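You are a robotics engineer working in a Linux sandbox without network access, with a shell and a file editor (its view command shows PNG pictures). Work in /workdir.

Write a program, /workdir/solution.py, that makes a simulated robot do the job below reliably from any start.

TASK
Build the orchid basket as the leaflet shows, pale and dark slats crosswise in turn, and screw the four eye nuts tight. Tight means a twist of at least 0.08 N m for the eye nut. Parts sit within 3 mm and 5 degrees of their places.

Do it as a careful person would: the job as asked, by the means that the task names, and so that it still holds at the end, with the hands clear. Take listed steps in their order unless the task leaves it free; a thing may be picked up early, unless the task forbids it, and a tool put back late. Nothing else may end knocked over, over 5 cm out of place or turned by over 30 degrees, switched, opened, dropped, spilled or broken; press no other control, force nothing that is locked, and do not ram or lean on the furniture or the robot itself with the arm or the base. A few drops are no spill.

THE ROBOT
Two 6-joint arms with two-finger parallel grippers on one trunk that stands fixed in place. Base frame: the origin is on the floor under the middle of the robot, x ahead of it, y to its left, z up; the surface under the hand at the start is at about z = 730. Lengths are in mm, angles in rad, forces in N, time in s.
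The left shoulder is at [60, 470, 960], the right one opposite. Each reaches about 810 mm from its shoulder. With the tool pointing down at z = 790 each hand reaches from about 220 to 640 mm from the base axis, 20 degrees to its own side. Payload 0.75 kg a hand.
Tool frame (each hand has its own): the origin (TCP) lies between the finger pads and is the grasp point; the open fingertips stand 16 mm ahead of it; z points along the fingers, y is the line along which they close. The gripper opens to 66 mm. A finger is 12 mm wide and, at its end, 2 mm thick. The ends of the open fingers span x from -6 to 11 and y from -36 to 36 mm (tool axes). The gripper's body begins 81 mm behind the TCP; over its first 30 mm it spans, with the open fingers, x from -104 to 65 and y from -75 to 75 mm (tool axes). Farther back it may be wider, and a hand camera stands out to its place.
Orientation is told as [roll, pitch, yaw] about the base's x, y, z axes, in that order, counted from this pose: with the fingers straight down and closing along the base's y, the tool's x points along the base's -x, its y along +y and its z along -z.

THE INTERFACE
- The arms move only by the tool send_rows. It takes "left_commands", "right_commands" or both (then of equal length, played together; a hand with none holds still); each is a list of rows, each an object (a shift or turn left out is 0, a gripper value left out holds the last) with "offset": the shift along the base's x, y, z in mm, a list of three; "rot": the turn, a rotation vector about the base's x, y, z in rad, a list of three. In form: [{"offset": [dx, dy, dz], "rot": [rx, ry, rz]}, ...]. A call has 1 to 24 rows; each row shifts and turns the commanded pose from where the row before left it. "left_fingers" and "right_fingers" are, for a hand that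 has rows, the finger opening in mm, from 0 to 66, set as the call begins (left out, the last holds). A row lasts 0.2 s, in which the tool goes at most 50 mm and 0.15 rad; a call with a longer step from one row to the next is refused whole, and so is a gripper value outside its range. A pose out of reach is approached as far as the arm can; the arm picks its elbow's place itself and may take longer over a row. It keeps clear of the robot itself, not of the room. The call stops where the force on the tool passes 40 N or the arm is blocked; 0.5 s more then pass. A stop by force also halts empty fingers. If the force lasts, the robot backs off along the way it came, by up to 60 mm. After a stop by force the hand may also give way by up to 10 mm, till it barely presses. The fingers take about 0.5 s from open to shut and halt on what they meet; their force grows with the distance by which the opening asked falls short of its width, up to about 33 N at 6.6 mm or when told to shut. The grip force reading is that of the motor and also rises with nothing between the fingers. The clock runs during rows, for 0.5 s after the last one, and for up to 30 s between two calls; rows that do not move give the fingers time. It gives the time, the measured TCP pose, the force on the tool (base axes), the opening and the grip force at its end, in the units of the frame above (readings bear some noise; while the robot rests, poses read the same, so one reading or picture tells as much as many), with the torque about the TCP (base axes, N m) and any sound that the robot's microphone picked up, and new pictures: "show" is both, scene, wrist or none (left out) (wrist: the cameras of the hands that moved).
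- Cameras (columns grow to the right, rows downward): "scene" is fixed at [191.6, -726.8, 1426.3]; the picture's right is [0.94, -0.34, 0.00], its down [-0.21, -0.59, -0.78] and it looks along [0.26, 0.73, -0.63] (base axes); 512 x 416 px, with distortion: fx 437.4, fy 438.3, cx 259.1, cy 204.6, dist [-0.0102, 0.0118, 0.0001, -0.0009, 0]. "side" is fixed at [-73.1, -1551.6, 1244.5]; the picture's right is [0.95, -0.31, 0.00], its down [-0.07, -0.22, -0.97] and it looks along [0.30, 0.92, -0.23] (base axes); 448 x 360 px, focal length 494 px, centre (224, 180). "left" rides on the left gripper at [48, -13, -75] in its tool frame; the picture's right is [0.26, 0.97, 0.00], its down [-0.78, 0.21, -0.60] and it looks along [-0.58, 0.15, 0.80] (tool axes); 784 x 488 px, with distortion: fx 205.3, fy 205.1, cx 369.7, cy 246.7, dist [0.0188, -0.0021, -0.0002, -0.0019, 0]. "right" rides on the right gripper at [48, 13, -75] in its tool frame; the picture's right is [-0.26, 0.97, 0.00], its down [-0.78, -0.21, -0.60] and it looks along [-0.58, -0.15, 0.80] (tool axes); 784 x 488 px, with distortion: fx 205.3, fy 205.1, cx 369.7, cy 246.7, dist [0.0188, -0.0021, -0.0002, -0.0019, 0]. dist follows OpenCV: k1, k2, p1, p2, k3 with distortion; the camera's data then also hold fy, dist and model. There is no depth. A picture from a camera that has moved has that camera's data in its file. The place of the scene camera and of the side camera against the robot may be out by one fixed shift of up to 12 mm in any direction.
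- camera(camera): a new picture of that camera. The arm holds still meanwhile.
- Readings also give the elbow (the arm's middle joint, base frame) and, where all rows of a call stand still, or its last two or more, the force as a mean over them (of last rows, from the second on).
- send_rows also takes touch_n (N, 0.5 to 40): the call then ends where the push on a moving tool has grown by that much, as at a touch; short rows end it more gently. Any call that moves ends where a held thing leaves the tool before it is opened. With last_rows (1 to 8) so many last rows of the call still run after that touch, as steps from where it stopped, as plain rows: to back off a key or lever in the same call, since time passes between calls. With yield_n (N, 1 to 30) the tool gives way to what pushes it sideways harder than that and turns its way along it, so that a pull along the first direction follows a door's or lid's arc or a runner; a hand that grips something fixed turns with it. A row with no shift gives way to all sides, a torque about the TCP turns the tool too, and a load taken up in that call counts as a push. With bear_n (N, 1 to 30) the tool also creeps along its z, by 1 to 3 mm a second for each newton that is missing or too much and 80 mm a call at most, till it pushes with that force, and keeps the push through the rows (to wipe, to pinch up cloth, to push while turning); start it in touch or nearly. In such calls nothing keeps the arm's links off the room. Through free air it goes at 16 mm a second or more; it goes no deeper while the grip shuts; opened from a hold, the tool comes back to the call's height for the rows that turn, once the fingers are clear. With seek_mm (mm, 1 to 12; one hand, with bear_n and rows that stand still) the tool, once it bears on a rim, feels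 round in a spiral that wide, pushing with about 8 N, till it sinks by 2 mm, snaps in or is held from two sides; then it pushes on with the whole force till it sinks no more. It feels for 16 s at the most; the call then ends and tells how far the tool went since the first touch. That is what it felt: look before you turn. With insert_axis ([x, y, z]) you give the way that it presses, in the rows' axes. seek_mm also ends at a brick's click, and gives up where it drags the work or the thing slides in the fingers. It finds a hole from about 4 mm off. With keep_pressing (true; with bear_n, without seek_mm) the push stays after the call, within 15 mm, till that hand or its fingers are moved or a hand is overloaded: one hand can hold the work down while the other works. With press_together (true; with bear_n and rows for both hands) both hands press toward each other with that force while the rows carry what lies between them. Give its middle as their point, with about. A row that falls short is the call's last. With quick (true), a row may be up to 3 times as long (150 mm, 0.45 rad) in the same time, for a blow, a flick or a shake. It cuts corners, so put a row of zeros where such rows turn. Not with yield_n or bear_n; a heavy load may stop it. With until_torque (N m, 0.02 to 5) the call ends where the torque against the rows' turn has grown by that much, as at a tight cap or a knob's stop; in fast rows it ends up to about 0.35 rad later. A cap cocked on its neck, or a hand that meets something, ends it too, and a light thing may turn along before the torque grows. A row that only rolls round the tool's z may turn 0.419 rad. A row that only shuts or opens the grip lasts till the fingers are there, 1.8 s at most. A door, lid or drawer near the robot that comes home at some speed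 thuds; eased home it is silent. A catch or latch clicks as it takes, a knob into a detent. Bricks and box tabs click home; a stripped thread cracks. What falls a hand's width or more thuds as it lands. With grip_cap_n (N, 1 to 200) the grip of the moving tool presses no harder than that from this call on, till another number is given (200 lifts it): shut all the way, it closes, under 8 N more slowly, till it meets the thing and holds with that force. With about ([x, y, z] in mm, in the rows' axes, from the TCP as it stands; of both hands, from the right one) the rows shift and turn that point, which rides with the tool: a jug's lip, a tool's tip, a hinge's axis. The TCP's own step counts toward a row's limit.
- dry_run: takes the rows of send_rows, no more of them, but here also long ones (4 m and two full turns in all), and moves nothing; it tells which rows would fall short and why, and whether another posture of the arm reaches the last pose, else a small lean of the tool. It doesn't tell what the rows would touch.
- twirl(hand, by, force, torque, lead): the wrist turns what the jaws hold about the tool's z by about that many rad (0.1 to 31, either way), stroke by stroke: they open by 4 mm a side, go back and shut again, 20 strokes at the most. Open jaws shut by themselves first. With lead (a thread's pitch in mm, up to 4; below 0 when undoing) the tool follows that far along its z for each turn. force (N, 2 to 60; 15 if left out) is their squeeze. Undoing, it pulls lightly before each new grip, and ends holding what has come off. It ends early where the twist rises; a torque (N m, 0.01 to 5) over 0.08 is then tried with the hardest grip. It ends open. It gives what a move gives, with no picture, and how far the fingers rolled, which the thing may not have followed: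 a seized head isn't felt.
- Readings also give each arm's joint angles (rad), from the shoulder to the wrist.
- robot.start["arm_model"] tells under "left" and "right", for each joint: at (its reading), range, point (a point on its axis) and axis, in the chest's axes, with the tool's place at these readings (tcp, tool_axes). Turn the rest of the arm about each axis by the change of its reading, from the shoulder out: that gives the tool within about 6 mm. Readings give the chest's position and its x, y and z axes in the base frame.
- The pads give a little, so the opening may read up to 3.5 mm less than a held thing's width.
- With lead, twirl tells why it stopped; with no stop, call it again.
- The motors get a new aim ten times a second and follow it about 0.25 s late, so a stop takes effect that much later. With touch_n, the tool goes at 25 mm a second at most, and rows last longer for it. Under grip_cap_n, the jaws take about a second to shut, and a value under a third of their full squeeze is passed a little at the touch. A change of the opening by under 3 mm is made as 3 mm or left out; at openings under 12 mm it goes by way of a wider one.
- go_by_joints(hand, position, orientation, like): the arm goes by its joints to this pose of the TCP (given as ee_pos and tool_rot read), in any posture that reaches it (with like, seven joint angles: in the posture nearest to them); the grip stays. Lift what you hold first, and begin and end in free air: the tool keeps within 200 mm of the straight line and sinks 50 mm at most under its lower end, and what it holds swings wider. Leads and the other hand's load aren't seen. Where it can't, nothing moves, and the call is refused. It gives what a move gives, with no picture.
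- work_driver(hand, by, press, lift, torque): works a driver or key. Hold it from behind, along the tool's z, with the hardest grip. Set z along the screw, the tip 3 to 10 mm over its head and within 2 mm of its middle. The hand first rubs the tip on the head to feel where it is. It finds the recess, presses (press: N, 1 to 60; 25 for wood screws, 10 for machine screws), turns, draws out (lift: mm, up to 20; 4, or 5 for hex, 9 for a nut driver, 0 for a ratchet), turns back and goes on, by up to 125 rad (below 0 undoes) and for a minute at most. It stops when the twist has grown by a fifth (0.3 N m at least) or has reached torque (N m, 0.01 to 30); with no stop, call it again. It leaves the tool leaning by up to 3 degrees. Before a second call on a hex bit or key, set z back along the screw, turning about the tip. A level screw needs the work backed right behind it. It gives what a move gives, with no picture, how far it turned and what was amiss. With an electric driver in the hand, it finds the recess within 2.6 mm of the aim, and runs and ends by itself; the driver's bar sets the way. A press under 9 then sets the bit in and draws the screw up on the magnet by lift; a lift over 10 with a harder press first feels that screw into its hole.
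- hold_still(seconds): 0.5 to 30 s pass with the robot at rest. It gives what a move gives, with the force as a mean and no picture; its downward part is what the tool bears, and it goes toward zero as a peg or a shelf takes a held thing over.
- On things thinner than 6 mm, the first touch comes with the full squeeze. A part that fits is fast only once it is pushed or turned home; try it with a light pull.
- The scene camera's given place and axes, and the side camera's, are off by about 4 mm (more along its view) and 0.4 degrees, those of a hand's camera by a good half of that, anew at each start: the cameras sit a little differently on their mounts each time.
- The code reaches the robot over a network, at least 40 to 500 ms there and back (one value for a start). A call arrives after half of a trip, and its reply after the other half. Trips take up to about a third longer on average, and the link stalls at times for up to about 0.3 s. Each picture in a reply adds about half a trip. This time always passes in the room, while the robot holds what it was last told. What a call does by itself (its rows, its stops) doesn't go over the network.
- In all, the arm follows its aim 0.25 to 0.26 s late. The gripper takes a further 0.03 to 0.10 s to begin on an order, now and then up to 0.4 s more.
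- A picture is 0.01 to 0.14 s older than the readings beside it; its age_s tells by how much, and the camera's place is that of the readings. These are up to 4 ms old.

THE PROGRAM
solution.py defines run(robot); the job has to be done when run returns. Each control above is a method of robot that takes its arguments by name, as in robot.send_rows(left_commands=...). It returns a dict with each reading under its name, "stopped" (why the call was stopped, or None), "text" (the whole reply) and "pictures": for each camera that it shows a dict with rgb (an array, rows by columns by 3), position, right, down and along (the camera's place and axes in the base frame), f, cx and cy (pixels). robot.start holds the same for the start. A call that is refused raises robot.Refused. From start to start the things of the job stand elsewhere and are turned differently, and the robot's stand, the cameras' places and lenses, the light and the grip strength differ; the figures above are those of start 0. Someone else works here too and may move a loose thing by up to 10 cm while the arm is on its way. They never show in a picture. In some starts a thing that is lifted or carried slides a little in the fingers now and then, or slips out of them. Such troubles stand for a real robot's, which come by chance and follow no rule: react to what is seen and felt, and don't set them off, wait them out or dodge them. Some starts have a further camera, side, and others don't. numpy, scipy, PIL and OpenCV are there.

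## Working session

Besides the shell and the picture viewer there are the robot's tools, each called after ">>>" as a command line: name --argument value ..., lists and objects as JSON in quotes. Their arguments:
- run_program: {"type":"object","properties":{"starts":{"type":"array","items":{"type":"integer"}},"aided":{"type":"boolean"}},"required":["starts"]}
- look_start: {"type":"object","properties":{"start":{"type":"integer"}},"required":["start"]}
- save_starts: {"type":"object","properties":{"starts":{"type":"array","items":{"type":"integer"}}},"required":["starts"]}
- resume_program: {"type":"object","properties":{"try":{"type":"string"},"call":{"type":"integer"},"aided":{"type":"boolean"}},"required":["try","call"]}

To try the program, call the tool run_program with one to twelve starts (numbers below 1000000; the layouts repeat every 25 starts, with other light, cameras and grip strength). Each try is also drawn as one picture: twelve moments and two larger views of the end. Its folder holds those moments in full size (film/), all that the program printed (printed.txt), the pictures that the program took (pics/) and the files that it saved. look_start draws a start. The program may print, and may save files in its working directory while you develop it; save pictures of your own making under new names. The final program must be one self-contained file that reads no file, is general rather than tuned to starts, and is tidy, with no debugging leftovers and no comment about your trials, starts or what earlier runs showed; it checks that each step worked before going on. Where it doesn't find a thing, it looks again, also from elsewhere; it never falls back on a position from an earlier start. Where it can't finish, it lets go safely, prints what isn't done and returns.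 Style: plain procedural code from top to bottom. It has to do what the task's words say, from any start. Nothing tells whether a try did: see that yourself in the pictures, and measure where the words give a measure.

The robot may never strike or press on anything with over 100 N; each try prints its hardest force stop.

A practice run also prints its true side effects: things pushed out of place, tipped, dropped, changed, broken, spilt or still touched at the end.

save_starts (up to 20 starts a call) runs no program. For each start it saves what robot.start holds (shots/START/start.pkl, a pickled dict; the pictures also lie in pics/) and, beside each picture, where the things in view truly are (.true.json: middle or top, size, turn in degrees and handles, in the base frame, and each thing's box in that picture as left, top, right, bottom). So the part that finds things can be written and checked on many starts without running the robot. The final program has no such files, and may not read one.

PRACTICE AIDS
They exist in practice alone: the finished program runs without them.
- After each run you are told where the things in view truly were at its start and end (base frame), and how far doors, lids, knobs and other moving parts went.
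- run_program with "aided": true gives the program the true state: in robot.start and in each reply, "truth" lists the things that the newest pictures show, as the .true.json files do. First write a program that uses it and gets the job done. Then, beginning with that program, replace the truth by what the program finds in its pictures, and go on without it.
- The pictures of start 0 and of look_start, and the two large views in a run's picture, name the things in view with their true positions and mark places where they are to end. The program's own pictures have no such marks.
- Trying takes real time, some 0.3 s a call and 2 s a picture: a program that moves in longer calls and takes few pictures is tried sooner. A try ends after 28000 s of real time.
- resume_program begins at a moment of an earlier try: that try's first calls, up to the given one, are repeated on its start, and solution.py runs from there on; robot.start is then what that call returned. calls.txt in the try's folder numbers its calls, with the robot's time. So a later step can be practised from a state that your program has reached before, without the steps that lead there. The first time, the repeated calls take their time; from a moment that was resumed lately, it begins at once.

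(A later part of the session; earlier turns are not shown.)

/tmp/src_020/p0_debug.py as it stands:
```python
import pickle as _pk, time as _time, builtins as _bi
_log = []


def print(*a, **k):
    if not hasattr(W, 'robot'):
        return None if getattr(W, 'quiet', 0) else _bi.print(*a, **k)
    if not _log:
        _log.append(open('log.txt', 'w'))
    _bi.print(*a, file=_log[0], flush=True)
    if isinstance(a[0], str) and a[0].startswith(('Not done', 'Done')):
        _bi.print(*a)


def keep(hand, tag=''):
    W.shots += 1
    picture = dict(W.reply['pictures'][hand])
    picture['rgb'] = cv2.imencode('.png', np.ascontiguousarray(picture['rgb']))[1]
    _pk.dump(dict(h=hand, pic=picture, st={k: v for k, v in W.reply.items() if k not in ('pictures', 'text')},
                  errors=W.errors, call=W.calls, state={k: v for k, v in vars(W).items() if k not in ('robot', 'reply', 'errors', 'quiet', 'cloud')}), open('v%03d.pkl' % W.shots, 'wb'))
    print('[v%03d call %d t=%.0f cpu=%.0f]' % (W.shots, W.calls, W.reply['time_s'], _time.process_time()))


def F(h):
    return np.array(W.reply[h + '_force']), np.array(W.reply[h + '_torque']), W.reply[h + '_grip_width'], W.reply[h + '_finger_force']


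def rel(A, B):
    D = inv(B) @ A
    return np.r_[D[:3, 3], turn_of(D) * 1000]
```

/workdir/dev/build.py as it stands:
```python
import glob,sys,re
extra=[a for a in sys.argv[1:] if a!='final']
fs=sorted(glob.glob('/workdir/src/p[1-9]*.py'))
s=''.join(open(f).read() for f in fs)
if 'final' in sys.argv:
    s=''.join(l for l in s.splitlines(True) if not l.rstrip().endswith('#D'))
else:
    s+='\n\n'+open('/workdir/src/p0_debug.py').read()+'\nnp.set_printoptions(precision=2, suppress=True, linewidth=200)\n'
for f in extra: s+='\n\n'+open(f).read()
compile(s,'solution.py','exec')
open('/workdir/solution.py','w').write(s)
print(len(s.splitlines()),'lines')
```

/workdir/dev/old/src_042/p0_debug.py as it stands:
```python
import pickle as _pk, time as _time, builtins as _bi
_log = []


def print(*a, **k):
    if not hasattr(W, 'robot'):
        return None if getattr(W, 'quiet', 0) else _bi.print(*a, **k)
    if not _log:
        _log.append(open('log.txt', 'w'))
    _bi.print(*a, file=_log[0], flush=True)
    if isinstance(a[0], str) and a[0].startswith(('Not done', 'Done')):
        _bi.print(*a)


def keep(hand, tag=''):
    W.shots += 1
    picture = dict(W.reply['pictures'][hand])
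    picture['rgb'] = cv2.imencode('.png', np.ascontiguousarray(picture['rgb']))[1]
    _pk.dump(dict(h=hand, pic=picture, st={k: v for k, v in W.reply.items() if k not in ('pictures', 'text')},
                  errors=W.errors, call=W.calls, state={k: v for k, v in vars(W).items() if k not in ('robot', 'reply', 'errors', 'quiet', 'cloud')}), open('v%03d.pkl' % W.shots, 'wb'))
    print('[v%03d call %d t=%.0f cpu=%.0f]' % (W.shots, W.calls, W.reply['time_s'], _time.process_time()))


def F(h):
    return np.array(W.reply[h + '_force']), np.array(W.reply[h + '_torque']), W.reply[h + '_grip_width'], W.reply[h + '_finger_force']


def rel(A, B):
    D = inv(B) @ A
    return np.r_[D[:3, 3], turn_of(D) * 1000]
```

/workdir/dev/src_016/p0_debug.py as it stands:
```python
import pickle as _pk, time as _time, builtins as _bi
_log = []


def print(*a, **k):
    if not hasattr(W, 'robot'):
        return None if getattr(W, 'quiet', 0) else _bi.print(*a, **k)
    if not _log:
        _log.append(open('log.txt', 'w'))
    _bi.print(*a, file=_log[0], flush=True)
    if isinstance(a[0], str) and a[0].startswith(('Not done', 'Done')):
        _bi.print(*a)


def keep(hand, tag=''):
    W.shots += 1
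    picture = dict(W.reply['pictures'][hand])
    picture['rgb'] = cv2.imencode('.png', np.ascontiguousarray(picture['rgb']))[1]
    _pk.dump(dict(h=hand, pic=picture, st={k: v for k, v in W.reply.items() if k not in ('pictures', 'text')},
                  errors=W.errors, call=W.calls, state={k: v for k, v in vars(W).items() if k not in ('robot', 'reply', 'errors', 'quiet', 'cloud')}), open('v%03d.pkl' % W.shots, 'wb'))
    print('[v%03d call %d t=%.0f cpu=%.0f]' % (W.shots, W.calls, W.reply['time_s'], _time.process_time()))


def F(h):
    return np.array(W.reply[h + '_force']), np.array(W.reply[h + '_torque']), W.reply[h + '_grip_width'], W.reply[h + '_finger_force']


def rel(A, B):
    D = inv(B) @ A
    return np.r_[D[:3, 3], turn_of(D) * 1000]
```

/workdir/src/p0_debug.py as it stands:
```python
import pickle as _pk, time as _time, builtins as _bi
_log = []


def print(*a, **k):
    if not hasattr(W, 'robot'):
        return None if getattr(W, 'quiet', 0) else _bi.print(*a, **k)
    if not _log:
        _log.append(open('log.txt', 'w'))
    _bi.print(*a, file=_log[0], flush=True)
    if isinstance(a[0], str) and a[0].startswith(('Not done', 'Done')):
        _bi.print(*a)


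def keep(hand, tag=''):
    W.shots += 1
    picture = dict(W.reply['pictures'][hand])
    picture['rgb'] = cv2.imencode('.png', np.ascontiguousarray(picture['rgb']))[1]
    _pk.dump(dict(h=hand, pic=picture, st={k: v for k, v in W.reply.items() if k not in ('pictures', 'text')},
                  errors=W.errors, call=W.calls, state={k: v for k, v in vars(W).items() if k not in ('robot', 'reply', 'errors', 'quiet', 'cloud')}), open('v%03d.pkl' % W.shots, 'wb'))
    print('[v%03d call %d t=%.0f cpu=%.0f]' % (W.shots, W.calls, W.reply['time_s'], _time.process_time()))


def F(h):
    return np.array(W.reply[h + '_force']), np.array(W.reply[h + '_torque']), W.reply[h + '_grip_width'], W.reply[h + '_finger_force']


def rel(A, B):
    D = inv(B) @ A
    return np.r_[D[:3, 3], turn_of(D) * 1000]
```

>>> run_program --starts '[99,100,101,102,103,104,105,106,107,108,109,110]'

```text
start 99: the program ran to its end; ended at 2500 s after 1440 calls; force stops 0; side effects: none; picture: runs/042_start99/film.png
truly, at the start (base frame, mm): basket base middle [490.0, 30.0, 798.0], turned -90.0 degrees; pale slat middle [520.0, 175.0, 746.0], turned 0.0 degrees; pale slat middle [520.0, -203.0, 746.0], turned 0.0 degrees; pale slat middle [520.0, 351.0, 746.0], turned 0.0 degrees; pale slat middle [357.0, 30.0, 746.0], turned -90.0 degrees; dark slat middle [467.0, -93.0, 746.0], turned -4.0 degrees; dark slat middle [520.0, 307.0, 746.0], turned 0.0 degrees; pale slat middle [520.0, -159.0, 746.0], turned 0.0 degrees; pale slat middle [520.0, 395.0, 746.0], turned 0.0 degrees; dark slat middle [301.0, 92.0, 746.0], turned -84.0 degrees; dark slat middle [520.0, 263.0, 746.0], turned 0.0 degrees; pale slat middle [520.0, -291.0, 746.0], turned 0.0 degrees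; pale slat middle [520.0, 439.0, 746.0], turned 0.0 degrees; dark slat middle [520.0, 219.0, 746.0], turned 0.0 degrees; dark slat middle [520.0, -379.0, 746.0], turned 0.0 degrees; pale slat middle [520.0, -247.0, 746.0], turned 0.0 degrees
truly, at the end (base frame, mm): basket base middle [356.0, 318.0, 798.0], turned -92.0 degrees; pale slat middle [354.0, 294.0, 760.0], turned -2.0 degrees; pale slat middle [359.0, 390.0, 816.0], turned 178.0 degrees; pale slat middle [358.0, 390.0, 760.0], turned -2.0 degrees; pale slat middle [357.0, 342.0, 760.0], turned -2.0 degrees; dark slat middle [285.0, 321.0, 830.0], turned -92.0 degrees; dark slat middle [428.0, 316.0, 802.0], turned -93.0 degrees; pale slat middle [353.0, 246.0, 788.0], turned -2.0 degrees; pale slat middle [353.0, 246.0, 760.0], turned -2.0 degrees; dark slat middle [284.0, 321.0, 774.0], turned -92.0 degrees; dark slat middle [284.0, 321.0, 802.0], turned -92.0 degrees; pale slat middle [359.0, 390.0, 844.0], turned 178.0 degrees; pale slat middle [359.0, 390.0, 788.0], turned -2.0 degrees; dark slat middle [428.0, 316.0, 774.0], turned 88.0 degrees; dark slat middle [428.0, 316.0, 830.0], turned 88.0 degrees; pale slat middle [353.0, 246.0, 816.0], turned -2.0 degrees
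Done: the basket is built and its four eye nuts are tight.

start 100: the program ran to its end; ended at 2679 s after 1493 calls; force stops 0; side effects: none; picture: runs/042_start100/film.png
truly, at the start (base frame, mm): basket base middle [490.0, 30.0, 798.0], turned -90.0 degrees; pale slat middle [435.0, 176.0, 746.0], turned 179.0 degrees; pale slat middle [391.0, -237.0, 746.0], turned 99.0 degrees; pale slat middle [520.0, 351.0, 746.0], turned 0.0 degrees; pale slat middle [357.0, 30.0, 746.0], turned -90.0 degrees; dark slat middle [520.0, -115.0, 746.0], turned 0.0 degrees; dark slat middle [520.0, 307.0, 746.0], turned 0.0 degrees; pale slat middle [520.0, -159.0, 746.0], turned 0.0 degrees; pale slat middle [520.0, 395.0, 746.0], turned 0.0 degrees; dark slat middle [313.0, 30.0, 746.0], turned -90.0 degrees; dark slat middle [520.0, 263.0, 746.0], turned 0.0 degrees; pale slat middle [520.0, -291.0, 746.0], turned 0.0 degrees; pale slat middle [428.0, 434.0, 746.0], turned -6.0 degrees; dark slat middle [520.0, 219.0, 746.0], turned 0.0 degrees; dark slat middle [520.0, -379.0, 746.0], turned 0.0 degrees; pale slat middle [520.0, -247.0, 746.0], turned 0.0 degrees
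truly, at the end (base frame, mm): basket base middle [335.0, 351.0, 798.0], turned -104.0 degrees; pale slat middle [330.0, 328.0, 760.0], turned 167.0 degrees; pale slat middle [352.0, 421.0, 816.0], turned 166.0 degrees; pale slat middle [352.0, 421.0, 760.0], turned -14.0 degrees; pale slat middle [341.0, 374.0, 760.0], turned -14.0 degrees; dark slat middle [266.0, 369.0, 830.0], turned -104.0 degrees; dark slat middle [405.0, 334.0, 802.0], turned -104.0 degrees; pale slat middle [318.0, 281.0, 788.0], turned -14.0 degrees; pale slat middle [318.0, 281.0, 760.0], turned -14.0 degrees; dark slat middle [265.0, 369.0, 774.0], turned -104.0 degrees; dark slat middle [265.0, 368.0, 802.0], turned -104.0 degrees; pale slat middle [352.0, 422.0, 844.0], turned -14.0 degrees; pale slat middle [352.0, 421.0, 788.0], turned -14.0 degrees; dark slat middle [405.0, 334.0, 774.0], turned -104.0 degrees; dark slat middle [405.0, 334.0, 830.0], turned -104.0 degrees; pale slat middle [318.0, 282.0, 816.0], turned -14.0 degrees
Done: the basket is built and its four eye nuts are tight.

start 101: the program ran to its end; ended at 2510 s after 1467 calls; force stops 0; side effects: none; picture: runs/042_start101/film.png
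truly, at the start (base frame, mm): basket base middle [540.0, 80.0, 798.0], turned -90.0 degrees; pale slat middle [570.0, 225.0, 746.0], turned 0.0 degrees; pale slat middle [570.0, -153.0, 746.0], turned 0.0 degrees; pale slat middle [570.0, 401.0, 746.0], turned 0.0 degrees; pale slat middle [419.0, 124.0, 746.0], turned -98.0 degrees; dark slat middle [570.0, -65.0, 746.0], turned 0.0 degrees; dark slat middle [570.0, 357.0, 746.0], turned 0.0 degrees; pale slat middle [570.0, -109.0, 746.0], turned 0.0 degrees; pale slat middle [570.0, 445.0, 746.0], turned 0.0 degrees; dark slat middle [349.0, -40.0, 746.0], turned 94.0 degrees; dark slat middle [570.0, 313.0, 746.0], turned 0.0 degrees; pale slat middle [570.0, -241.0, 746.0], turned 0.0 degrees; pale slat middle [570.0, 489.0, 746.0], turned 0.0 degrees; dark slat middle [561.0, 195.0, 746.0], turned 179.0 degrees; dark slat middle [570.0, -329.0, 746.0], turned 0.0 degrees; pale slat middle [570.0, -197.0, 746.0], turned 0.0 degrees
truly, at the end (base frame, mm): basket base middle [411.0, 404.0, 798.0], turned -107.0 degrees; pale slat middle [432.0, 473.0, 788.0], turned -17.0 degrees; pale slat middle [432.0, 473.0, 816.0], turned 163.0 degrees; pale slat middle [404.0, 381.0, 760.0], turned -18.0 degrees; pale slat middle [418.0, 427.0, 760.0], turned -18.0 degrees; dark slat middle [343.0, 425.0, 830.0], turned -108.0 degrees; dark slat middle [480.0, 383.0, 802.0], turned -108.0 degrees; pale slat middle [389.0, 335.0, 788.0], turned 163.0 degrees; pale slat middle [432.0, 473.0, 760.0], turned -18.0 degrees; dark slat middle [342.0, 426.0, 774.0], turned 73.0 degrees; dark slat middle [480.0, 382.0, 774.0], turned 73.0 degrees; pale slat middle [433.0, 473.0, 844.0], turned 163.0 degrees; pale slat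 middle [389.0, 335.0, 760.0], turned -17.0 degrees; dark slat middle [342.0, 426.0, 802.0], turned 73.0 degrees; dark slat middle [480.0, 383.0, 830.0], turned 73.0 degrees; pale slat middle [390.0, 336.0, 816.0], turned 162.0 degrees
Done: the basket is built and its four eye nuts are tight.

start 102: the program ran to its end; ended at 2635 s after 1458 calls; force stops 0; side effects: none; picture: runs/042_start102/film.png
truly, at the start (base frame, mm): basket base middle [490.0, 30.0, 798.0], turned -90.0 degrees; pale slat middle [520.0, 175.0, 746.0], turned 0.0 degrees; pale slat middle [520.0, -203.0, 746.0], turned 0.0 degrees; pale slat middle [520.0, 351.0, 746.0], turned 0.0 degrees; pale slat middle [357.0, 30.0, 746.0], turned -90.0 degrees; dark slat middle [520.0, -115.0, 746.0], turned 0.0 degrees; dark slat middle [520.0, 307.0, 746.0], turned 0.0 degrees; pale slat middle [520.0, -159.0, 746.0], turned 0.0 degrees; pale slat middle [520.0, 395.0, 746.0], turned 0.0 degrees; dark slat middle [313.0, 30.0, 746.0], turned -90.0 degrees; dark slat middle [520.0, 263.0, 746.0], turned 0.0 degrees; pale slat middle [520.0, -291.0, 746.0], turned 0.0 degrees; pale slat middle [520.0, 439.0, 746.0], turned 0.0 degrees; dark slat middle [520.0, 219.0, 746.0], turned 0.0 degrees; dark slat middle [520.0, -379.0, 746.0], turned 0.0 degrees; pale slat middle [520.0, -247.0, 746.0], turned 0.0 degrees
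truly, at the end (base frame, mm): basket base middle [360.0, 368.0, 798.0], turned -101.0 degrees; pale slat middle [354.0, 344.0, 760.0], turned -11.0 degrees; pale slat middle [374.0, 439.0, 816.0], turned 169.0 degrees; pale slat middle [374.0, 438.0, 760.0], turned -11.0 degrees; pale slat middle [364.0, 391.0, 760.0], turned -11.0 degrees; dark slat middle [289.0, 382.0, 830.0], turned -101.0 degrees; dark slat middle [431.0, 354.0, 802.0], turned -101.0 degrees; pale slat middle [345.0, 297.0, 788.0], turned 169.0 degrees; pale slat middle [345.0, 297.0, 760.0], turned -11.0 degrees; dark slat middle [289.0, 382.0, 774.0], turned -101.0 degrees; dark slat middle [289.0, 382.0, 802.0], turned 79.0 degrees; pale slat middle [373.0, 439.0, 844.0], turned 169.0 degrees; pale slat middle [374.0, 439.0, 788.0], turned -11.0 degrees; dark slat middle [431.0, 354.0, 774.0], turned -101.0 degrees; dark slat middle [430.0, 354.0, 830.0], turned 79.0 degrees; pale slat middle [346.0, 298.0, 816.0], turned 169.0 degrees
Done: the basket is built and its four eye nuts are tight.

start 103: the program ran to its end; ended at 2542 s after 1486 calls; force stops 0; side effects: none; picture: runs/042_start103/film.png
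truly, at the start (base frame, mm): basket base middle [498.0, 35.0, 798.0], turned -40.0 degrees; pale slat middle [520.0, 175.0, 746.0], turned 0.0 degrees; pale slat middle [405.0, -202.0, 746.0], turned 89.0 degrees; pale slat middle [520.0, 351.0, 746.0], turned 0.0 degrees; pale slat middle [357.0, 30.0, 746.0], turned -90.0 degrees; dark slat middle [323.0, -196.0, 746.0], turned -97.0 degrees; dark slat middle [520.0, 307.0, 746.0], turned 0.0 degrees; pale slat middle [520.0, -159.0, 746.0], turned 0.0 degrees; pale slat middle [401.0, 359.0, 746.0], turned -88.0 degrees; dark slat middle [313.0, 30.0, 746.0], turned -90.0 degrees; dark slat middle [520.0, 263.0, 746.0], turned 0.0 degrees; pale slat middle [520.0, -291.0, 746.0], turned 0.0 degrees; pale slat middle [520.0, 439.0, 746.0], turned 0.0 degrees; dark slat middle [520.0, 219.0, 746.0], turned 0.0 degrees; dark slat middle [520.0, -379.0, 746.0], turned 0.0 degrees; pale slat middle [520.0, -247.0, 746.0], turned 0.0 degrees
truly, at the end (base frame, mm): basket base middle [368.0, 322.0, 798.0], turned -3.0 degrees; pale slat middle [393.0, 321.0, 760.0], turned -93.0 degrees; pale slat middle [297.0, 326.0, 816.0], turned 87.0 degrees; pale slat middle [296.0, 327.0, 760.0], turned -93.0 degrees; pale slat middle [345.0, 324.0, 760.0], turned -93.0 degrees; dark slat middle [365.0, 250.0, 830.0], turned -3.0 degrees; dark slat middle [373.0, 394.0, 802.0], turned -3.0 degrees; pale slat middle [441.0, 319.0, 788.0], turned -93.0 degrees; pale slat middle [440.0, 318.0, 760.0], turned -93.0 degrees; dark slat middle [364.0, 250.0, 774.0], turned -3.0 degrees; dark slat middle [364.0, 250.0, 802.0], turned -3.0 degrees; pale slat middle [297.0, 326.0, 844.0], turned -94.0 degrees; pale slat middle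 [297.0, 326.0, 788.0], turned -93.0 degrees; dark slat middle [372.0, 394.0, 774.0], turned -3.0 degrees; dark slat middle [373.0, 394.0, 830.0], turned -3.0 degrees; pale slat middle [441.0, 318.0, 816.0], turned 87.0 degrees
Done: the basket is built and its four eye nuts are tight.

start 104: the program ran to its end; ended at 2718 s after 1521 calls; force stops 0; side effects: none; picture: runs/042_start104/film.png
truly, at the start (base frame, mm): basket base middle [390.0, 30.0, 798.0], turned -90.0 degrees; pale slat middle [247.0, 182.0, 746.0], turned 6.0 degrees; pale slat middle [383.0, -196.0, 746.0], turned 2.0 degrees; pale slat middle [420.0, 351.0, 746.0], turned 0.0 degrees; pale slat middle [257.0, 30.0, 746.0], turned -90.0 degrees; dark slat middle [420.0, -115.0, 746.0], turned 0.0 degrees; dark slat middle [478.0, 310.0, 746.0], turned -173.0 degrees; pale slat middle [420.0, -159.0, 746.0], turned 0.0 degrees; pale slat middle [420.0, 395.0, 746.0], turned 0.0 degrees; dark slat middle [220.0, -90.0, 746.0], turned 91.0 degrees; dark slat middle [420.0, 263.0, 746.0], turned 0.0 degrees; pale slat middle [420.0, -291.0, 746.0], turned 0.0 degrees; pale slat middle [420.0, 439.0, 746.0], turned 0.0 degrees; dark slat middle [420.0, 219.0, 746.0], turned 0.0 degrees; dark slat middle [420.0, -379.0, 746.0], turned 0.0 degrees; pale slat middle [420.0, -247.0, 746.0], turned 0.0 degrees
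truly, at the end (base frame, mm): basket base middle [280.0, 241.0, 798.0], turned -101.0 degrees; pale slat middle [285.0, 264.0, 760.0], turned -11.0 degrees; pale slat middle [294.0, 313.0, 816.0], turned -11.0 degrees; pale slat middle [294.0, 312.0, 760.0], turned 169.0 degrees; pale slat middle [294.0, 312.0, 788.0], turned -11.0 degrees; dark slat middle [210.0, 256.0, 830.0], turned -101.0 degrees; dark slat middle [210.0, 255.0, 802.0], turned 79.0 degrees; pale slat middle [266.0, 170.0, 788.0], turned -11.0 degrees; pale slat middle [275.0, 218.0, 760.0], turned -11.0 degrees; dark slat middle [351.0, 227.0, 802.0], turned 79.0 degrees; dark slat middle [351.0, 227.0, 774.0], turned -101.0 degrees; pale slat middle [293.0, 312.0, 844.0], turned -11.0 degrees; pale slat middle [266.0, 171.0, 760.0], turned -11.0 degrees; dark slat middle [210.0, 256.0, 774.0], turned -101.0 degrees; dark slat middle [351.0, 228.0, 830.0], turned -101.0 degrees; pale slat middle [267.0, 171.0, 816.0], turned -11.0 degrees
Done: the basket is built and its four eye nuts are tight.

start 105: the program ran to its end; ended at 2561 s after 1556 calls; force stops 0; side effects: none; picture: runs/042_start105/film.png
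truly, at the start (base frame, mm): basket base middle [540.0, 30.0, 798.0], turned -90.0 degrees; pale slat middle [570.0, 175.0, 746.0], turned 0.0 degrees; pale slat middle [585.0, -200.0, 746.0], turned -175.0 degrees; pale slat middle [570.0, 351.0, 746.0], turned 0.0 degrees; pale slat middle [377.0, 104.0, 746.0], turned 80.0 degrees; dark slat middle [570.0, -115.0, 746.0], turned 0.0 degrees; dark slat middle [570.0, 307.0, 746.0], turned 0.0 degrees; pale slat middle [570.0, -159.0, 746.0], turned 0.0 degrees; pale slat middle [570.0, 395.0, 746.0], turned 0.0 degrees; dark slat middle [350.0, -204.0, 746.0], turned -67.0 degrees; dark slat middle [570.0, 263.0, 746.0], turned 0.0 degrees; pale slat middle [570.0, -291.0, 746.0], turned 0.0 degrees; pale slat middle [417.0, 408.0, 746.0], turned -100.0 degrees; dark slat middle [570.0, 219.0, 746.0], turned 0.0 degrees; dark slat middle [570.0, -379.0, 746.0], turned 0.0 degrees; pale slat middle [570.0, -247.0, 746.0], turned 0.0 degrees
truly, at the end (base frame, mm): basket base middle [391.0, 357.0, 798.0], turned -104.0 degrees; pale slat middle [385.0, 334.0, 760.0], turned -14.0 degrees; pale slat middle [409.0, 427.0, 816.0], turned -14.0 degrees; pale slat middle [373.0, 288.0, 760.0], turned -14.0 degrees; pale slat middle [396.0, 381.0, 760.0], turned 165.0 degrees; dark slat middle [461.0, 340.0, 802.0], turned 76.0 degrees; dark slat middle [321.0, 375.0, 802.0], turned -104.0 degrees; pale slat middle [374.0, 288.0, 788.0], turned 166.0 degrees; pale slat middle [409.0, 427.0, 788.0], turned -14.0 degrees; dark slat middle [322.0, 375.0, 830.0], turned -104.0 degrees; dark slat middle [461.0, 340.0, 774.0], turned 76.0 degrees; pale slat middle [409.0, 427.0, 844.0], turned 166.0 degrees; pale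 slat middle [409.0, 427.0, 760.0], turned -15.0 degrees; dark slat middle [321.0, 375.0, 774.0], turned -104.0 degrees; dark slat middle [461.0, 340.0, 830.0], turned -104.0 degrees; pale slat middle [373.0, 288.0, 816.0], turned 166.0 degrees
Done: the basket is built and its four eye nuts are tight.

start 106: the program ran to its end; ended at 2315 s after 1370 calls; force stops 0; side effects: none; picture: runs/042_start106/film.png
truly, at the start (base frame, mm): basket base middle [440.0, 80.0, 798.0], turned -90.0 degrees; pale slat middle [504.0, 217.0, 746.0], turned -14.0 degrees; pale slat middle [470.0, -153.0, 746.0], turned 0.0 degrees; pale slat middle [470.0, 401.0, 746.0], turned 0.0 degrees; pale slat middle [307.0, 80.0, 746.0], turned -90.0 degrees; dark slat middle [470.0, -65.0, 746.0], turned 0.0 degrees; dark slat middle [470.0, 357.0, 746.0], turned 0.0 degrees; pale slat middle [470.0, -109.0, 746.0], turned 0.0 degrees; pale slat middle [470.0, 445.0, 746.0], turned 0.0 degrees; dark slat middle [263.0, 80.0, 746.0], turned -90.0 degrees; dark slat middle [452.0, 314.0, 746.0], turned -173.0 degrees; pale slat middle [470.0, -241.0, 746.0], turned 0.0 degrees; pale slat middle [470.0, 489.0, 746.0], turned 0.0 degrees; dark slat middle [470.0, 269.0, 746.0], turned 0.0 degrees; dark slat middle [470.0, -329.0, 746.0], turned 0.0 degrees; pale slat middle [470.0, -197.0, 746.0], turned 0.0 degrees
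truly, at the end (base frame, mm): basket base middle [330.0, 264.0, 798.0], turned -104.0 degrees; pale slat middle [313.0, 195.0, 760.0], turned -13.0 degrees; pale slat middle [347.0, 334.0, 816.0], turned -13.0 degrees; pale slat middle [324.0, 241.0, 760.0], turned -13.0 degrees; pale slat middle [336.0, 288.0, 760.0], turned -14.0 degrees; dark slat middle [261.0, 281.0, 830.0], turned -104.0 degrees; dark slat middle [401.0, 248.0, 802.0], turned -103.0 degrees; pale slat middle [313.0, 195.0, 788.0], turned -13.0 degrees; pale slat middle [347.0, 335.0, 760.0], turned -13.0 degrees; dark slat middle [401.0, 248.0, 774.0], turned -104.0 degrees; dark slat middle [260.0, 282.0, 774.0], turned 76.0 degrees; pale slat middle [347.0, 334.0, 844.0], turned -14.0 degrees; pale slat middle [347.0, 334.0, 788.0], turned -13.0 degrees; dark slat middle [260.0, 281.0, 802.0], turned -103.0 degrees; dark slat middle [401.0, 247.0, 830.0], turned -103.0 degrees; pale slat middle [313.0, 195.0, 816.0], turned -13.0 degrees
Done: the basket is built and its four eye nuts are tight.

start 107: the program ran to its end; ended at 3235 s after 1600 calls; force stops 0; side effects: none; picture: runs/042_start107/film.png
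truly, at the start (base frame, mm): basket base middle [490.0, 80.0, 798.0], turned -90.0 degrees; pale slat middle [520.0, 225.0, 746.0], turned 0.0 degrees; pale slat middle [520.0, -153.0, 746.0], turned 0.0 degrees; pale slat middle [520.0, 401.0, 746.0], turned 0.0 degrees; pale slat middle [357.0, 80.0, 746.0], turned -90.0 degrees; dark slat middle [520.0, -65.0, 746.0], turned 0.0 degrees; dark slat middle [520.0, 357.0, 746.0], turned 0.0 degrees; pale slat middle [318.0, -114.0, 746.0], turned 90.0 degrees; pale slat middle [520.0, 445.0, 746.0], turned 0.0 degrees; dark slat middle [313.0, 80.0, 746.0], turned -90.0 degrees; dark slat middle [520.0, 313.0, 746.0], turned 0.0 degrees; pale slat middle [520.0, -241.0, 746.0], turned 0.0 degrees; pale slat middle [520.0, 489.0, 746.0], turned 0.0 degrees; dark slat middle [520.0, 269.0, 746.0], turned 0.0 degrees; dark slat middle [359.0, -323.0, 746.0], turned 1.0 degrees; pale slat middle [561.0, -205.0, 746.0], turned 1.0 degrees
truly, at the end (base frame, mm): basket base middle [375.0, 260.0, 798.0], turned -94.0 degrees; pale slat middle [370.0, 188.0, 760.0], turned -4.0 degrees; pale slat middle [370.0, 188.0, 788.0], turned -4.0 degrees; pale slat middle [372.0, 236.0, 760.0], turned -4.0 degrees; pale slat middle [376.0, 283.0, 760.0], turned -4.0 degrees; dark slat middle [304.0, 264.0, 830.0], turned -94.0 degrees; dark slat middle [446.0, 255.0, 802.0], turned -94.0 degrees; pale slat middle [380.0, 331.0, 816.0], turned 176.0 degrees; pale slat middle [379.0, 331.0, 760.0], turned -4.0 degrees; dark slat middle [303.0, 265.0, 774.0], turned -94.0 degrees; dark slat middle [304.0, 264.0, 802.0], turned -94.0 degrees; pale slat middle [380.0, 332.0, 844.0], turned 176.0 degrees; pale slat middle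 [379.0, 331.0, 788.0], turned -4.0 degrees; dark slat middle [447.0, 255.0, 774.0], turned -94.0 degrees; dark slat middle [447.0, 255.0, 830.0], turned 86.0 degrees; pale slat middle [370.0, 188.0, 816.0], turned 176.0 degrees
Done: the basket is built and its four eye nuts are tight.

start 108: the program ran to its end; ended at 2544 s after 1497 calls; force stops 0; side effects: none; picture: runs/042_start108/film.png
truly, at the start (base frame, mm): basket base middle [490.0, 30.0, 798.0], turned -90.0 degrees; pale slat middle [543.0, 157.0, 746.0], turned -172.0 degrees; pale slat middle [520.0, -203.0, 746.0], turned 0.0 degrees; pale slat middle [520.0, 351.0, 746.0], turned 0.0 degrees; pale slat middle [360.0, -28.0, 746.0], turned -84.0 degrees; dark slat middle [520.0, -115.0, 746.0], turned 0.0 degrees; dark slat middle [520.0, 307.0, 746.0], turned 0.0 degrees; pale slat middle [520.0, -159.0, 746.0], turned 0.0 degrees; pale slat middle [520.0, 395.0, 746.0], turned 0.0 degrees; dark slat middle [313.0, 30.0, 746.0], turned -90.0 degrees; dark slat middle [520.0, 263.0, 746.0], turned 0.0 degrees; pale slat middle [520.0, -291.0, 746.0], turned 0.0 degrees; pale slat middle [520.0, 439.0, 746.0], turned 0.0 degrees; dark slat middle [520.0, 219.0, 746.0], turned 0.0 degrees; dark slat middle [520.0, -379.0, 746.0], turned 0.0 degrees; pale slat middle [520.0, -247.0, 746.0], turned 0.0 degrees
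truly, at the end (base frame, mm): basket base middle [364.0, 364.0, 798.0], turned -105.0 degrees; pale slat middle [358.0, 340.0, 760.0], turned 165.0 degrees; pale slat middle [384.0, 433.0, 816.0], turned -15.0 degrees; pale slat middle [384.0, 433.0, 760.0], turned -15.0 degrees; pale slat middle [371.0, 387.0, 760.0], turned -15.0 degrees; dark slat middle [295.0, 383.0, 830.0], turned -105.0 degrees; dark slat middle [434.0, 345.0, 802.0], turned -105.0 degrees; pale slat middle [345.0, 294.0, 788.0], turned -15.0 degrees; pale slat middle [345.0, 294.0, 760.0], turned -15.0 degrees; dark slat middle [295.0, 383.0, 774.0], turned -106.0 degrees; dark slat middle [295.0, 383.0, 802.0], turned -105.0 degrees; pale slat middle [384.0, 433.0, 844.0], turned -15.0 degrees; pale slat middle [384.0, 433.0, 788.0], turned -15.0 degrees; dark slat middle [434.0, 345.0, 774.0], turned -106.0 degrees; dark slat middle [434.0, 345.0, 830.0], turned 75.0 degrees; pale slat middle [346.0, 295.0, 816.0], turned -15.0 degrees
Done: the basket is built and its four eye nuts are tight.

start 109: the program ran to its end; ended at 2793 s after 1472 calls; force stops 0; side effects: none; picture: runs/042_start109/film.png
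truly, at the start (base frame, mm): basket base middle [440.0, 30.0, 798.0], turned -90.0 degrees; pale slat middle [470.0, 175.0, 746.0], turned 0.0 degrees; pale slat middle [427.0, -206.0, 746.0], turned -8.0 degrees; pale slat middle [484.0, 358.0, 746.0], turned 4.0 degrees; pale slat middle [318.0, -23.0, 746.0], turned 101.0 degrees; dark slat middle [470.0, -115.0, 746.0], turned 0.0 degrees; dark slat middle [470.0, 307.0, 746.0], turned 0.0 degrees; pale slat middle [470.0, -159.0, 746.0], turned 0.0 degrees; pale slat middle [470.0, 395.0, 746.0], turned 0.0 degrees; dark slat middle [263.0, 30.0, 746.0], turned -90.0 degrees; dark slat middle [470.0, 263.0, 746.0], turned 0.0 degrees; pale slat middle [470.0, -291.0, 746.0], turned 0.0 degrees; pale slat middle [442.0, 439.0, 746.0], turned -173.0 degrees; dark slat middle [470.0, 219.0, 746.0], turned 0.0 degrees; dark slat middle [470.0, -379.0, 746.0], turned 0.0 degrees; pale slat middle [470.0, -247.0, 746.0], turned 0.0 degrees
truly, at the end (base frame, mm): basket base middle [305.0, 240.0, 798.0], turned -106.0 degrees; pale slat middle [324.0, 310.0, 788.0], turned -16.0 degrees; pale slat middle [325.0, 309.0, 816.0], turned -16.0 degrees; pale slat middle [298.0, 218.0, 760.0], turned -16.0 degrees; pale slat middle [311.0, 264.0, 760.0], turned 164.0 degrees; dark slat middle [236.0, 260.0, 830.0], turned -106.0 degrees; dark slat middle [374.0, 221.0, 802.0], turned -106.0 degrees; pale slat middle [285.0, 171.0, 788.0], turned -16.0 degrees; pale slat middle [324.0, 310.0, 760.0], turned -16.0 degrees; dark slat middle [236.0, 260.0, 774.0], turned -106.0 degrees; dark slat middle [375.0, 221.0, 774.0], turned -106.0 degrees; pale slat middle [325.0, 310.0, 844.0], turned -16.0 degrees; pale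 slat middle [285.0, 171.0, 760.0], turned 164.0 degrees; dark slat middle [236.0, 260.0, 802.0], turned -106.0 degrees; dark slat middle [375.0, 221.0, 830.0], turned -106.0 degrees; pale slat middle [286.0, 171.0, 816.0], turned -16.0 degrees
Done: the basket is built and its four eye nuts are tight.

start 110: the program ran to its end; ended at 2604 s after 1436 calls; force stops 0; side effects: none; picture: runs/042_start110/film.png
truly, at the start (base frame, mm): basket base middle [481.0, 35.0, 798.0], turned -89.0 degrees; pale slat middle [520.0, 175.0, 746.0], turned 0.0 degrees; pale slat middle [520.0, -203.0, 746.0], turned 0.0 degrees; pale slat middle [520.0, 351.0, 746.0], turned 0.0 degrees; pale slat middle [357.0, 30.0, 746.0], turned -90.0 degrees; dark slat middle [520.0, -115.0, 746.0], turned 0.0 degrees; dark slat middle [520.0, 307.0, 746.0], turned 0.0 degrees; pale slat middle [535.0, -158.0, 746.0], turned 171.0 degrees; pale slat middle [520.0, 395.0, 746.0], turned 0.0 degrees; dark slat middle [313.0, 30.0, 746.0], turned -90.0 degrees; dark slat middle [428.0, 265.0, 746.0], turned -177.0 degrees; pale slat middle [520.0, -291.0, 746.0], turned 0.0 degrees; pale slat middle [520.0, 439.0, 746.0], turned 0.0 degrees; dark slat middle [520.0, 219.0, 746.0], turned 0.0 degrees; dark slat middle [455.0, -378.0, 746.0], turned -6.0 degrees; pale slat middle [520.0, -247.0, 746.0], turned 0.0 degrees
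truly, at the end (base frame, mm): basket base middle [357.0, 349.0, 798.0], turned -112.0 degrees; pale slat middle [348.0, 326.0, 760.0], turned -21.0 degrees; pale slat middle [384.0, 416.0, 816.0], turned 158.0 degrees; pale slat middle [384.0, 415.0, 760.0], turned -22.0 degrees; pale slat middle [366.0, 371.0, 760.0], turned -22.0 degrees; dark slat middle [290.0, 376.0, 830.0], turned -112.0 degrees; dark slat middle [424.0, 323.0, 802.0], turned -112.0 degrees; pale slat middle [330.0, 282.0, 788.0], turned 158.0 degrees; pale slat middle [330.0, 282.0, 760.0], turned -21.0 degrees; dark slat middle [290.0, 376.0, 774.0], turned -112.0 degrees; dark slat middle [290.0, 376.0, 802.0], turned 68.0 degrees; pale slat middle [383.0, 416.0, 844.0], turned 159.0 degrees; pale slat middle [384.0, 415.0, 788.0], turned -21.0 degrees; dark slat middle [424.0, 322.0, 774.0], turned -112.0 degrees; dark slat middle [424.0, 322.0, 830.0], turned -112.0 degrees; pale slat middle [330.0, 282.0, 816.0], turned 158.0 degrees
Done: the basket is built and its four eye nuts are tight.
```

```bash
cd /workdir; for d in runs/042_start*; do echo "$d: $(grep -h TROUBLE $d/log.txt | sed 's/TROUBLE //; s/ [0-9]* *$//' | sort | uniq -c | tr -s ' ' | tr '\n' ';') | left tool: $(grep -c 'left the tool' $d/log.txt) | MISS $(grep -c MISS $d/log.txt) | sounds $(grep -c SOUND $d/log.txt) | turns $(grep '^nut on' $d/log.txt | awk '{t[$3]=$NF} END{for(k in t) printf "%s ", t[k]}')"; done; ls runs/042_start99/film | tail -5; grep -h "STOP" runs/042*/log.txt | cut -d' ' -f6- | sort | uniq -c | cut -c1-140
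cat > /tmp/ends.py <<'E'
import sys,glob,cv2,numpy as np
ims=[]
for d in sorted(glob.glob('/workdir/runs/%s_start*'%sys.argv[1])):
    im=cv2.imread(d+'/film.png'); print(im.shape) if not ims else None
    ims.append((d.split('start')[1],im))
cv2.imwrite('/tmp/f.png',cv2.resize(ims[0][1],None,fx=0.6,fy=0.6,interpolation=cv2.INTER_AREA))
E
python3 /tmp/ends.py 042
```

```text
runs/042_start100:  1 something has been moved; | left tool: 0 | MISS 1 | sounds 0 | turns 47.6 47.6 47.2 47.6 
runs/042_start101:  1 a part is not where it was; | left tool: 0 | MISS 0 | sounds 0 | turns 47.8 47.7 47.7 47.6 
runs/042_start102:  1 a move was stopped; | left tool: 1 | MISS 0 | sounds 0 | turns 47.8 47.6 47.0 47.2 
runs/042_start103:  1 a part is not where it was; | left tool: 0 | MISS 0 | sounds 0 | turns 47.6 48.0 46.9 48.9 
runs/042_start104:  1 a move was stopped; 1 a part is not where it was; | left tool: 1 | MISS 0 | sounds 0 | turns 47.2 47.6 46.6 47.6 
runs/042_start105:  1 a move was stopped; | left tool: 1 | MISS 2 | sounds 0 | turns 47.9 48.0 47.3 48.3 
runs/042_start106:  | left tool: 0 | MISS 0 | sounds 0 | turns 47.0 47.0 46.2 47.5 
runs/042_start107:  4 a move was stopped; 1 a part is not where it was; | left tool: 4 | MISS 0 | sounds 0 | turns 47.2 47.8 46.4 47.2 
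runs/042_start108:  | left tool: 0 | MISS 0 | sounds 0 | turns 48.2 48.1 47.3 48.2 
runs/042_start109:  1 a part is not where it was; | left tool: 0 | MISS 0 | sounds 0 | turns 47.3 47.3 47.2 47.4 
runs/042_start110:  | left tool: 0 | MISS 0 | sounds 0 | turns 47.6 47.6 47.0 47.8 
runs/042_start99:  1 a part is not where it was; | left tool: 0 | MISS 0 | sounds 0 | turns 47.3 47.5 46.7 47.5 
07_1098s.png
08_1351s.png
09_1661s.png
10_2041s.png
11_2500s.png
      1 3 (left hand): the held thing left the tool; the commanded pose is now the measured one
      3 5 (left hand): the held thing left the tool; the commanded pose is now the measured one
      1 6 (left hand): the held thing left the tool; the commanded pose is now the measured one
      1 7 (left hand): the held thing left the tool; the commanded pose is now the measured one
      1 7 (right hand): the held thing left the tool; the commanded pose is now the measured one
(1000, 1280, 3)
```

View /tmp/f.png

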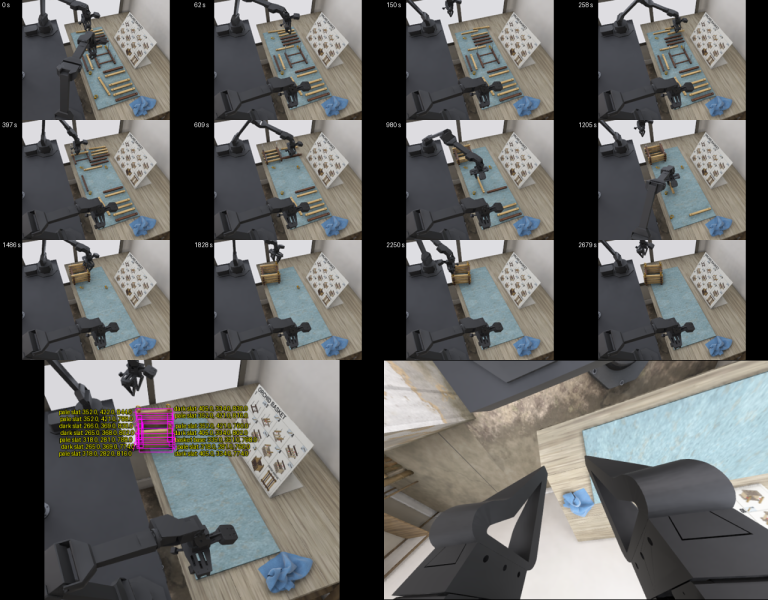

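```bash
cd /workdir; python3 dev/build.py final; awk 'length>120' solution.py; grep -n "print(\|open(\|pickle\|#D\|truth" solution.py; grep -n "#" solution.py | grep -v "^[0-9]*:# ---" ; python3 - <<'E'
import ast,re
s=open('/workdir/solution.py').read(); t=ast.parse(s)
names=[n.name for n in t.body if isinstance(n,(ast.FunctionDef,ast.ClassDef))]
for n in t.body:
    if isinstance(n,ast.Assign):
        for x in ast.walk(n.targets[0]):
            if isinstance(x,ast.Name): names.append(x.id)
print('unused',[n for n in names if len(re.findall(r'\b%s\b'%n,s))<2], 'dups',{n for n in names if names.count(n)>1})
for f in t.body:
    if isinstance(f,ast.FunctionDef):
        st={x.id for x in ast.walk(f) if isinstance(x,ast.Name) and isinstance(x.ctx,ast.Store)}|{a.arg for a in f.args.args}
        ld={x.id for x in ast.walk(f) if isinstance(x,ast.Name) and isinstance(x.ctx,ast.Load)}
        if st-ld-{'_'}: print(f.name,st-ld-{'_'})
print([m.start() for m in re.finditer(r'\n\n\n\n',s)])
E
cp solution.py dev/old/final_043.py
```

```text
1940 lines
1935:        print('Not done: the hands could not be parked.')
1937:        print(f'Not done: {len(W.built)} of {len(SEATS)} slats in place, '
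1940:        print('Done: the basket is built and its four eye nuts are tight.')
23:W = SimpleNamespace()  # What is known of the robot and the work; begin() sets it up.
954:# Boxes are given by their lowest and highest corners, balls by their middle and radius.
1661:        W.held = None  # A nut that may be on its rod must be let go, not carried off, if a step fails.
unused [] dups set()
[]
```

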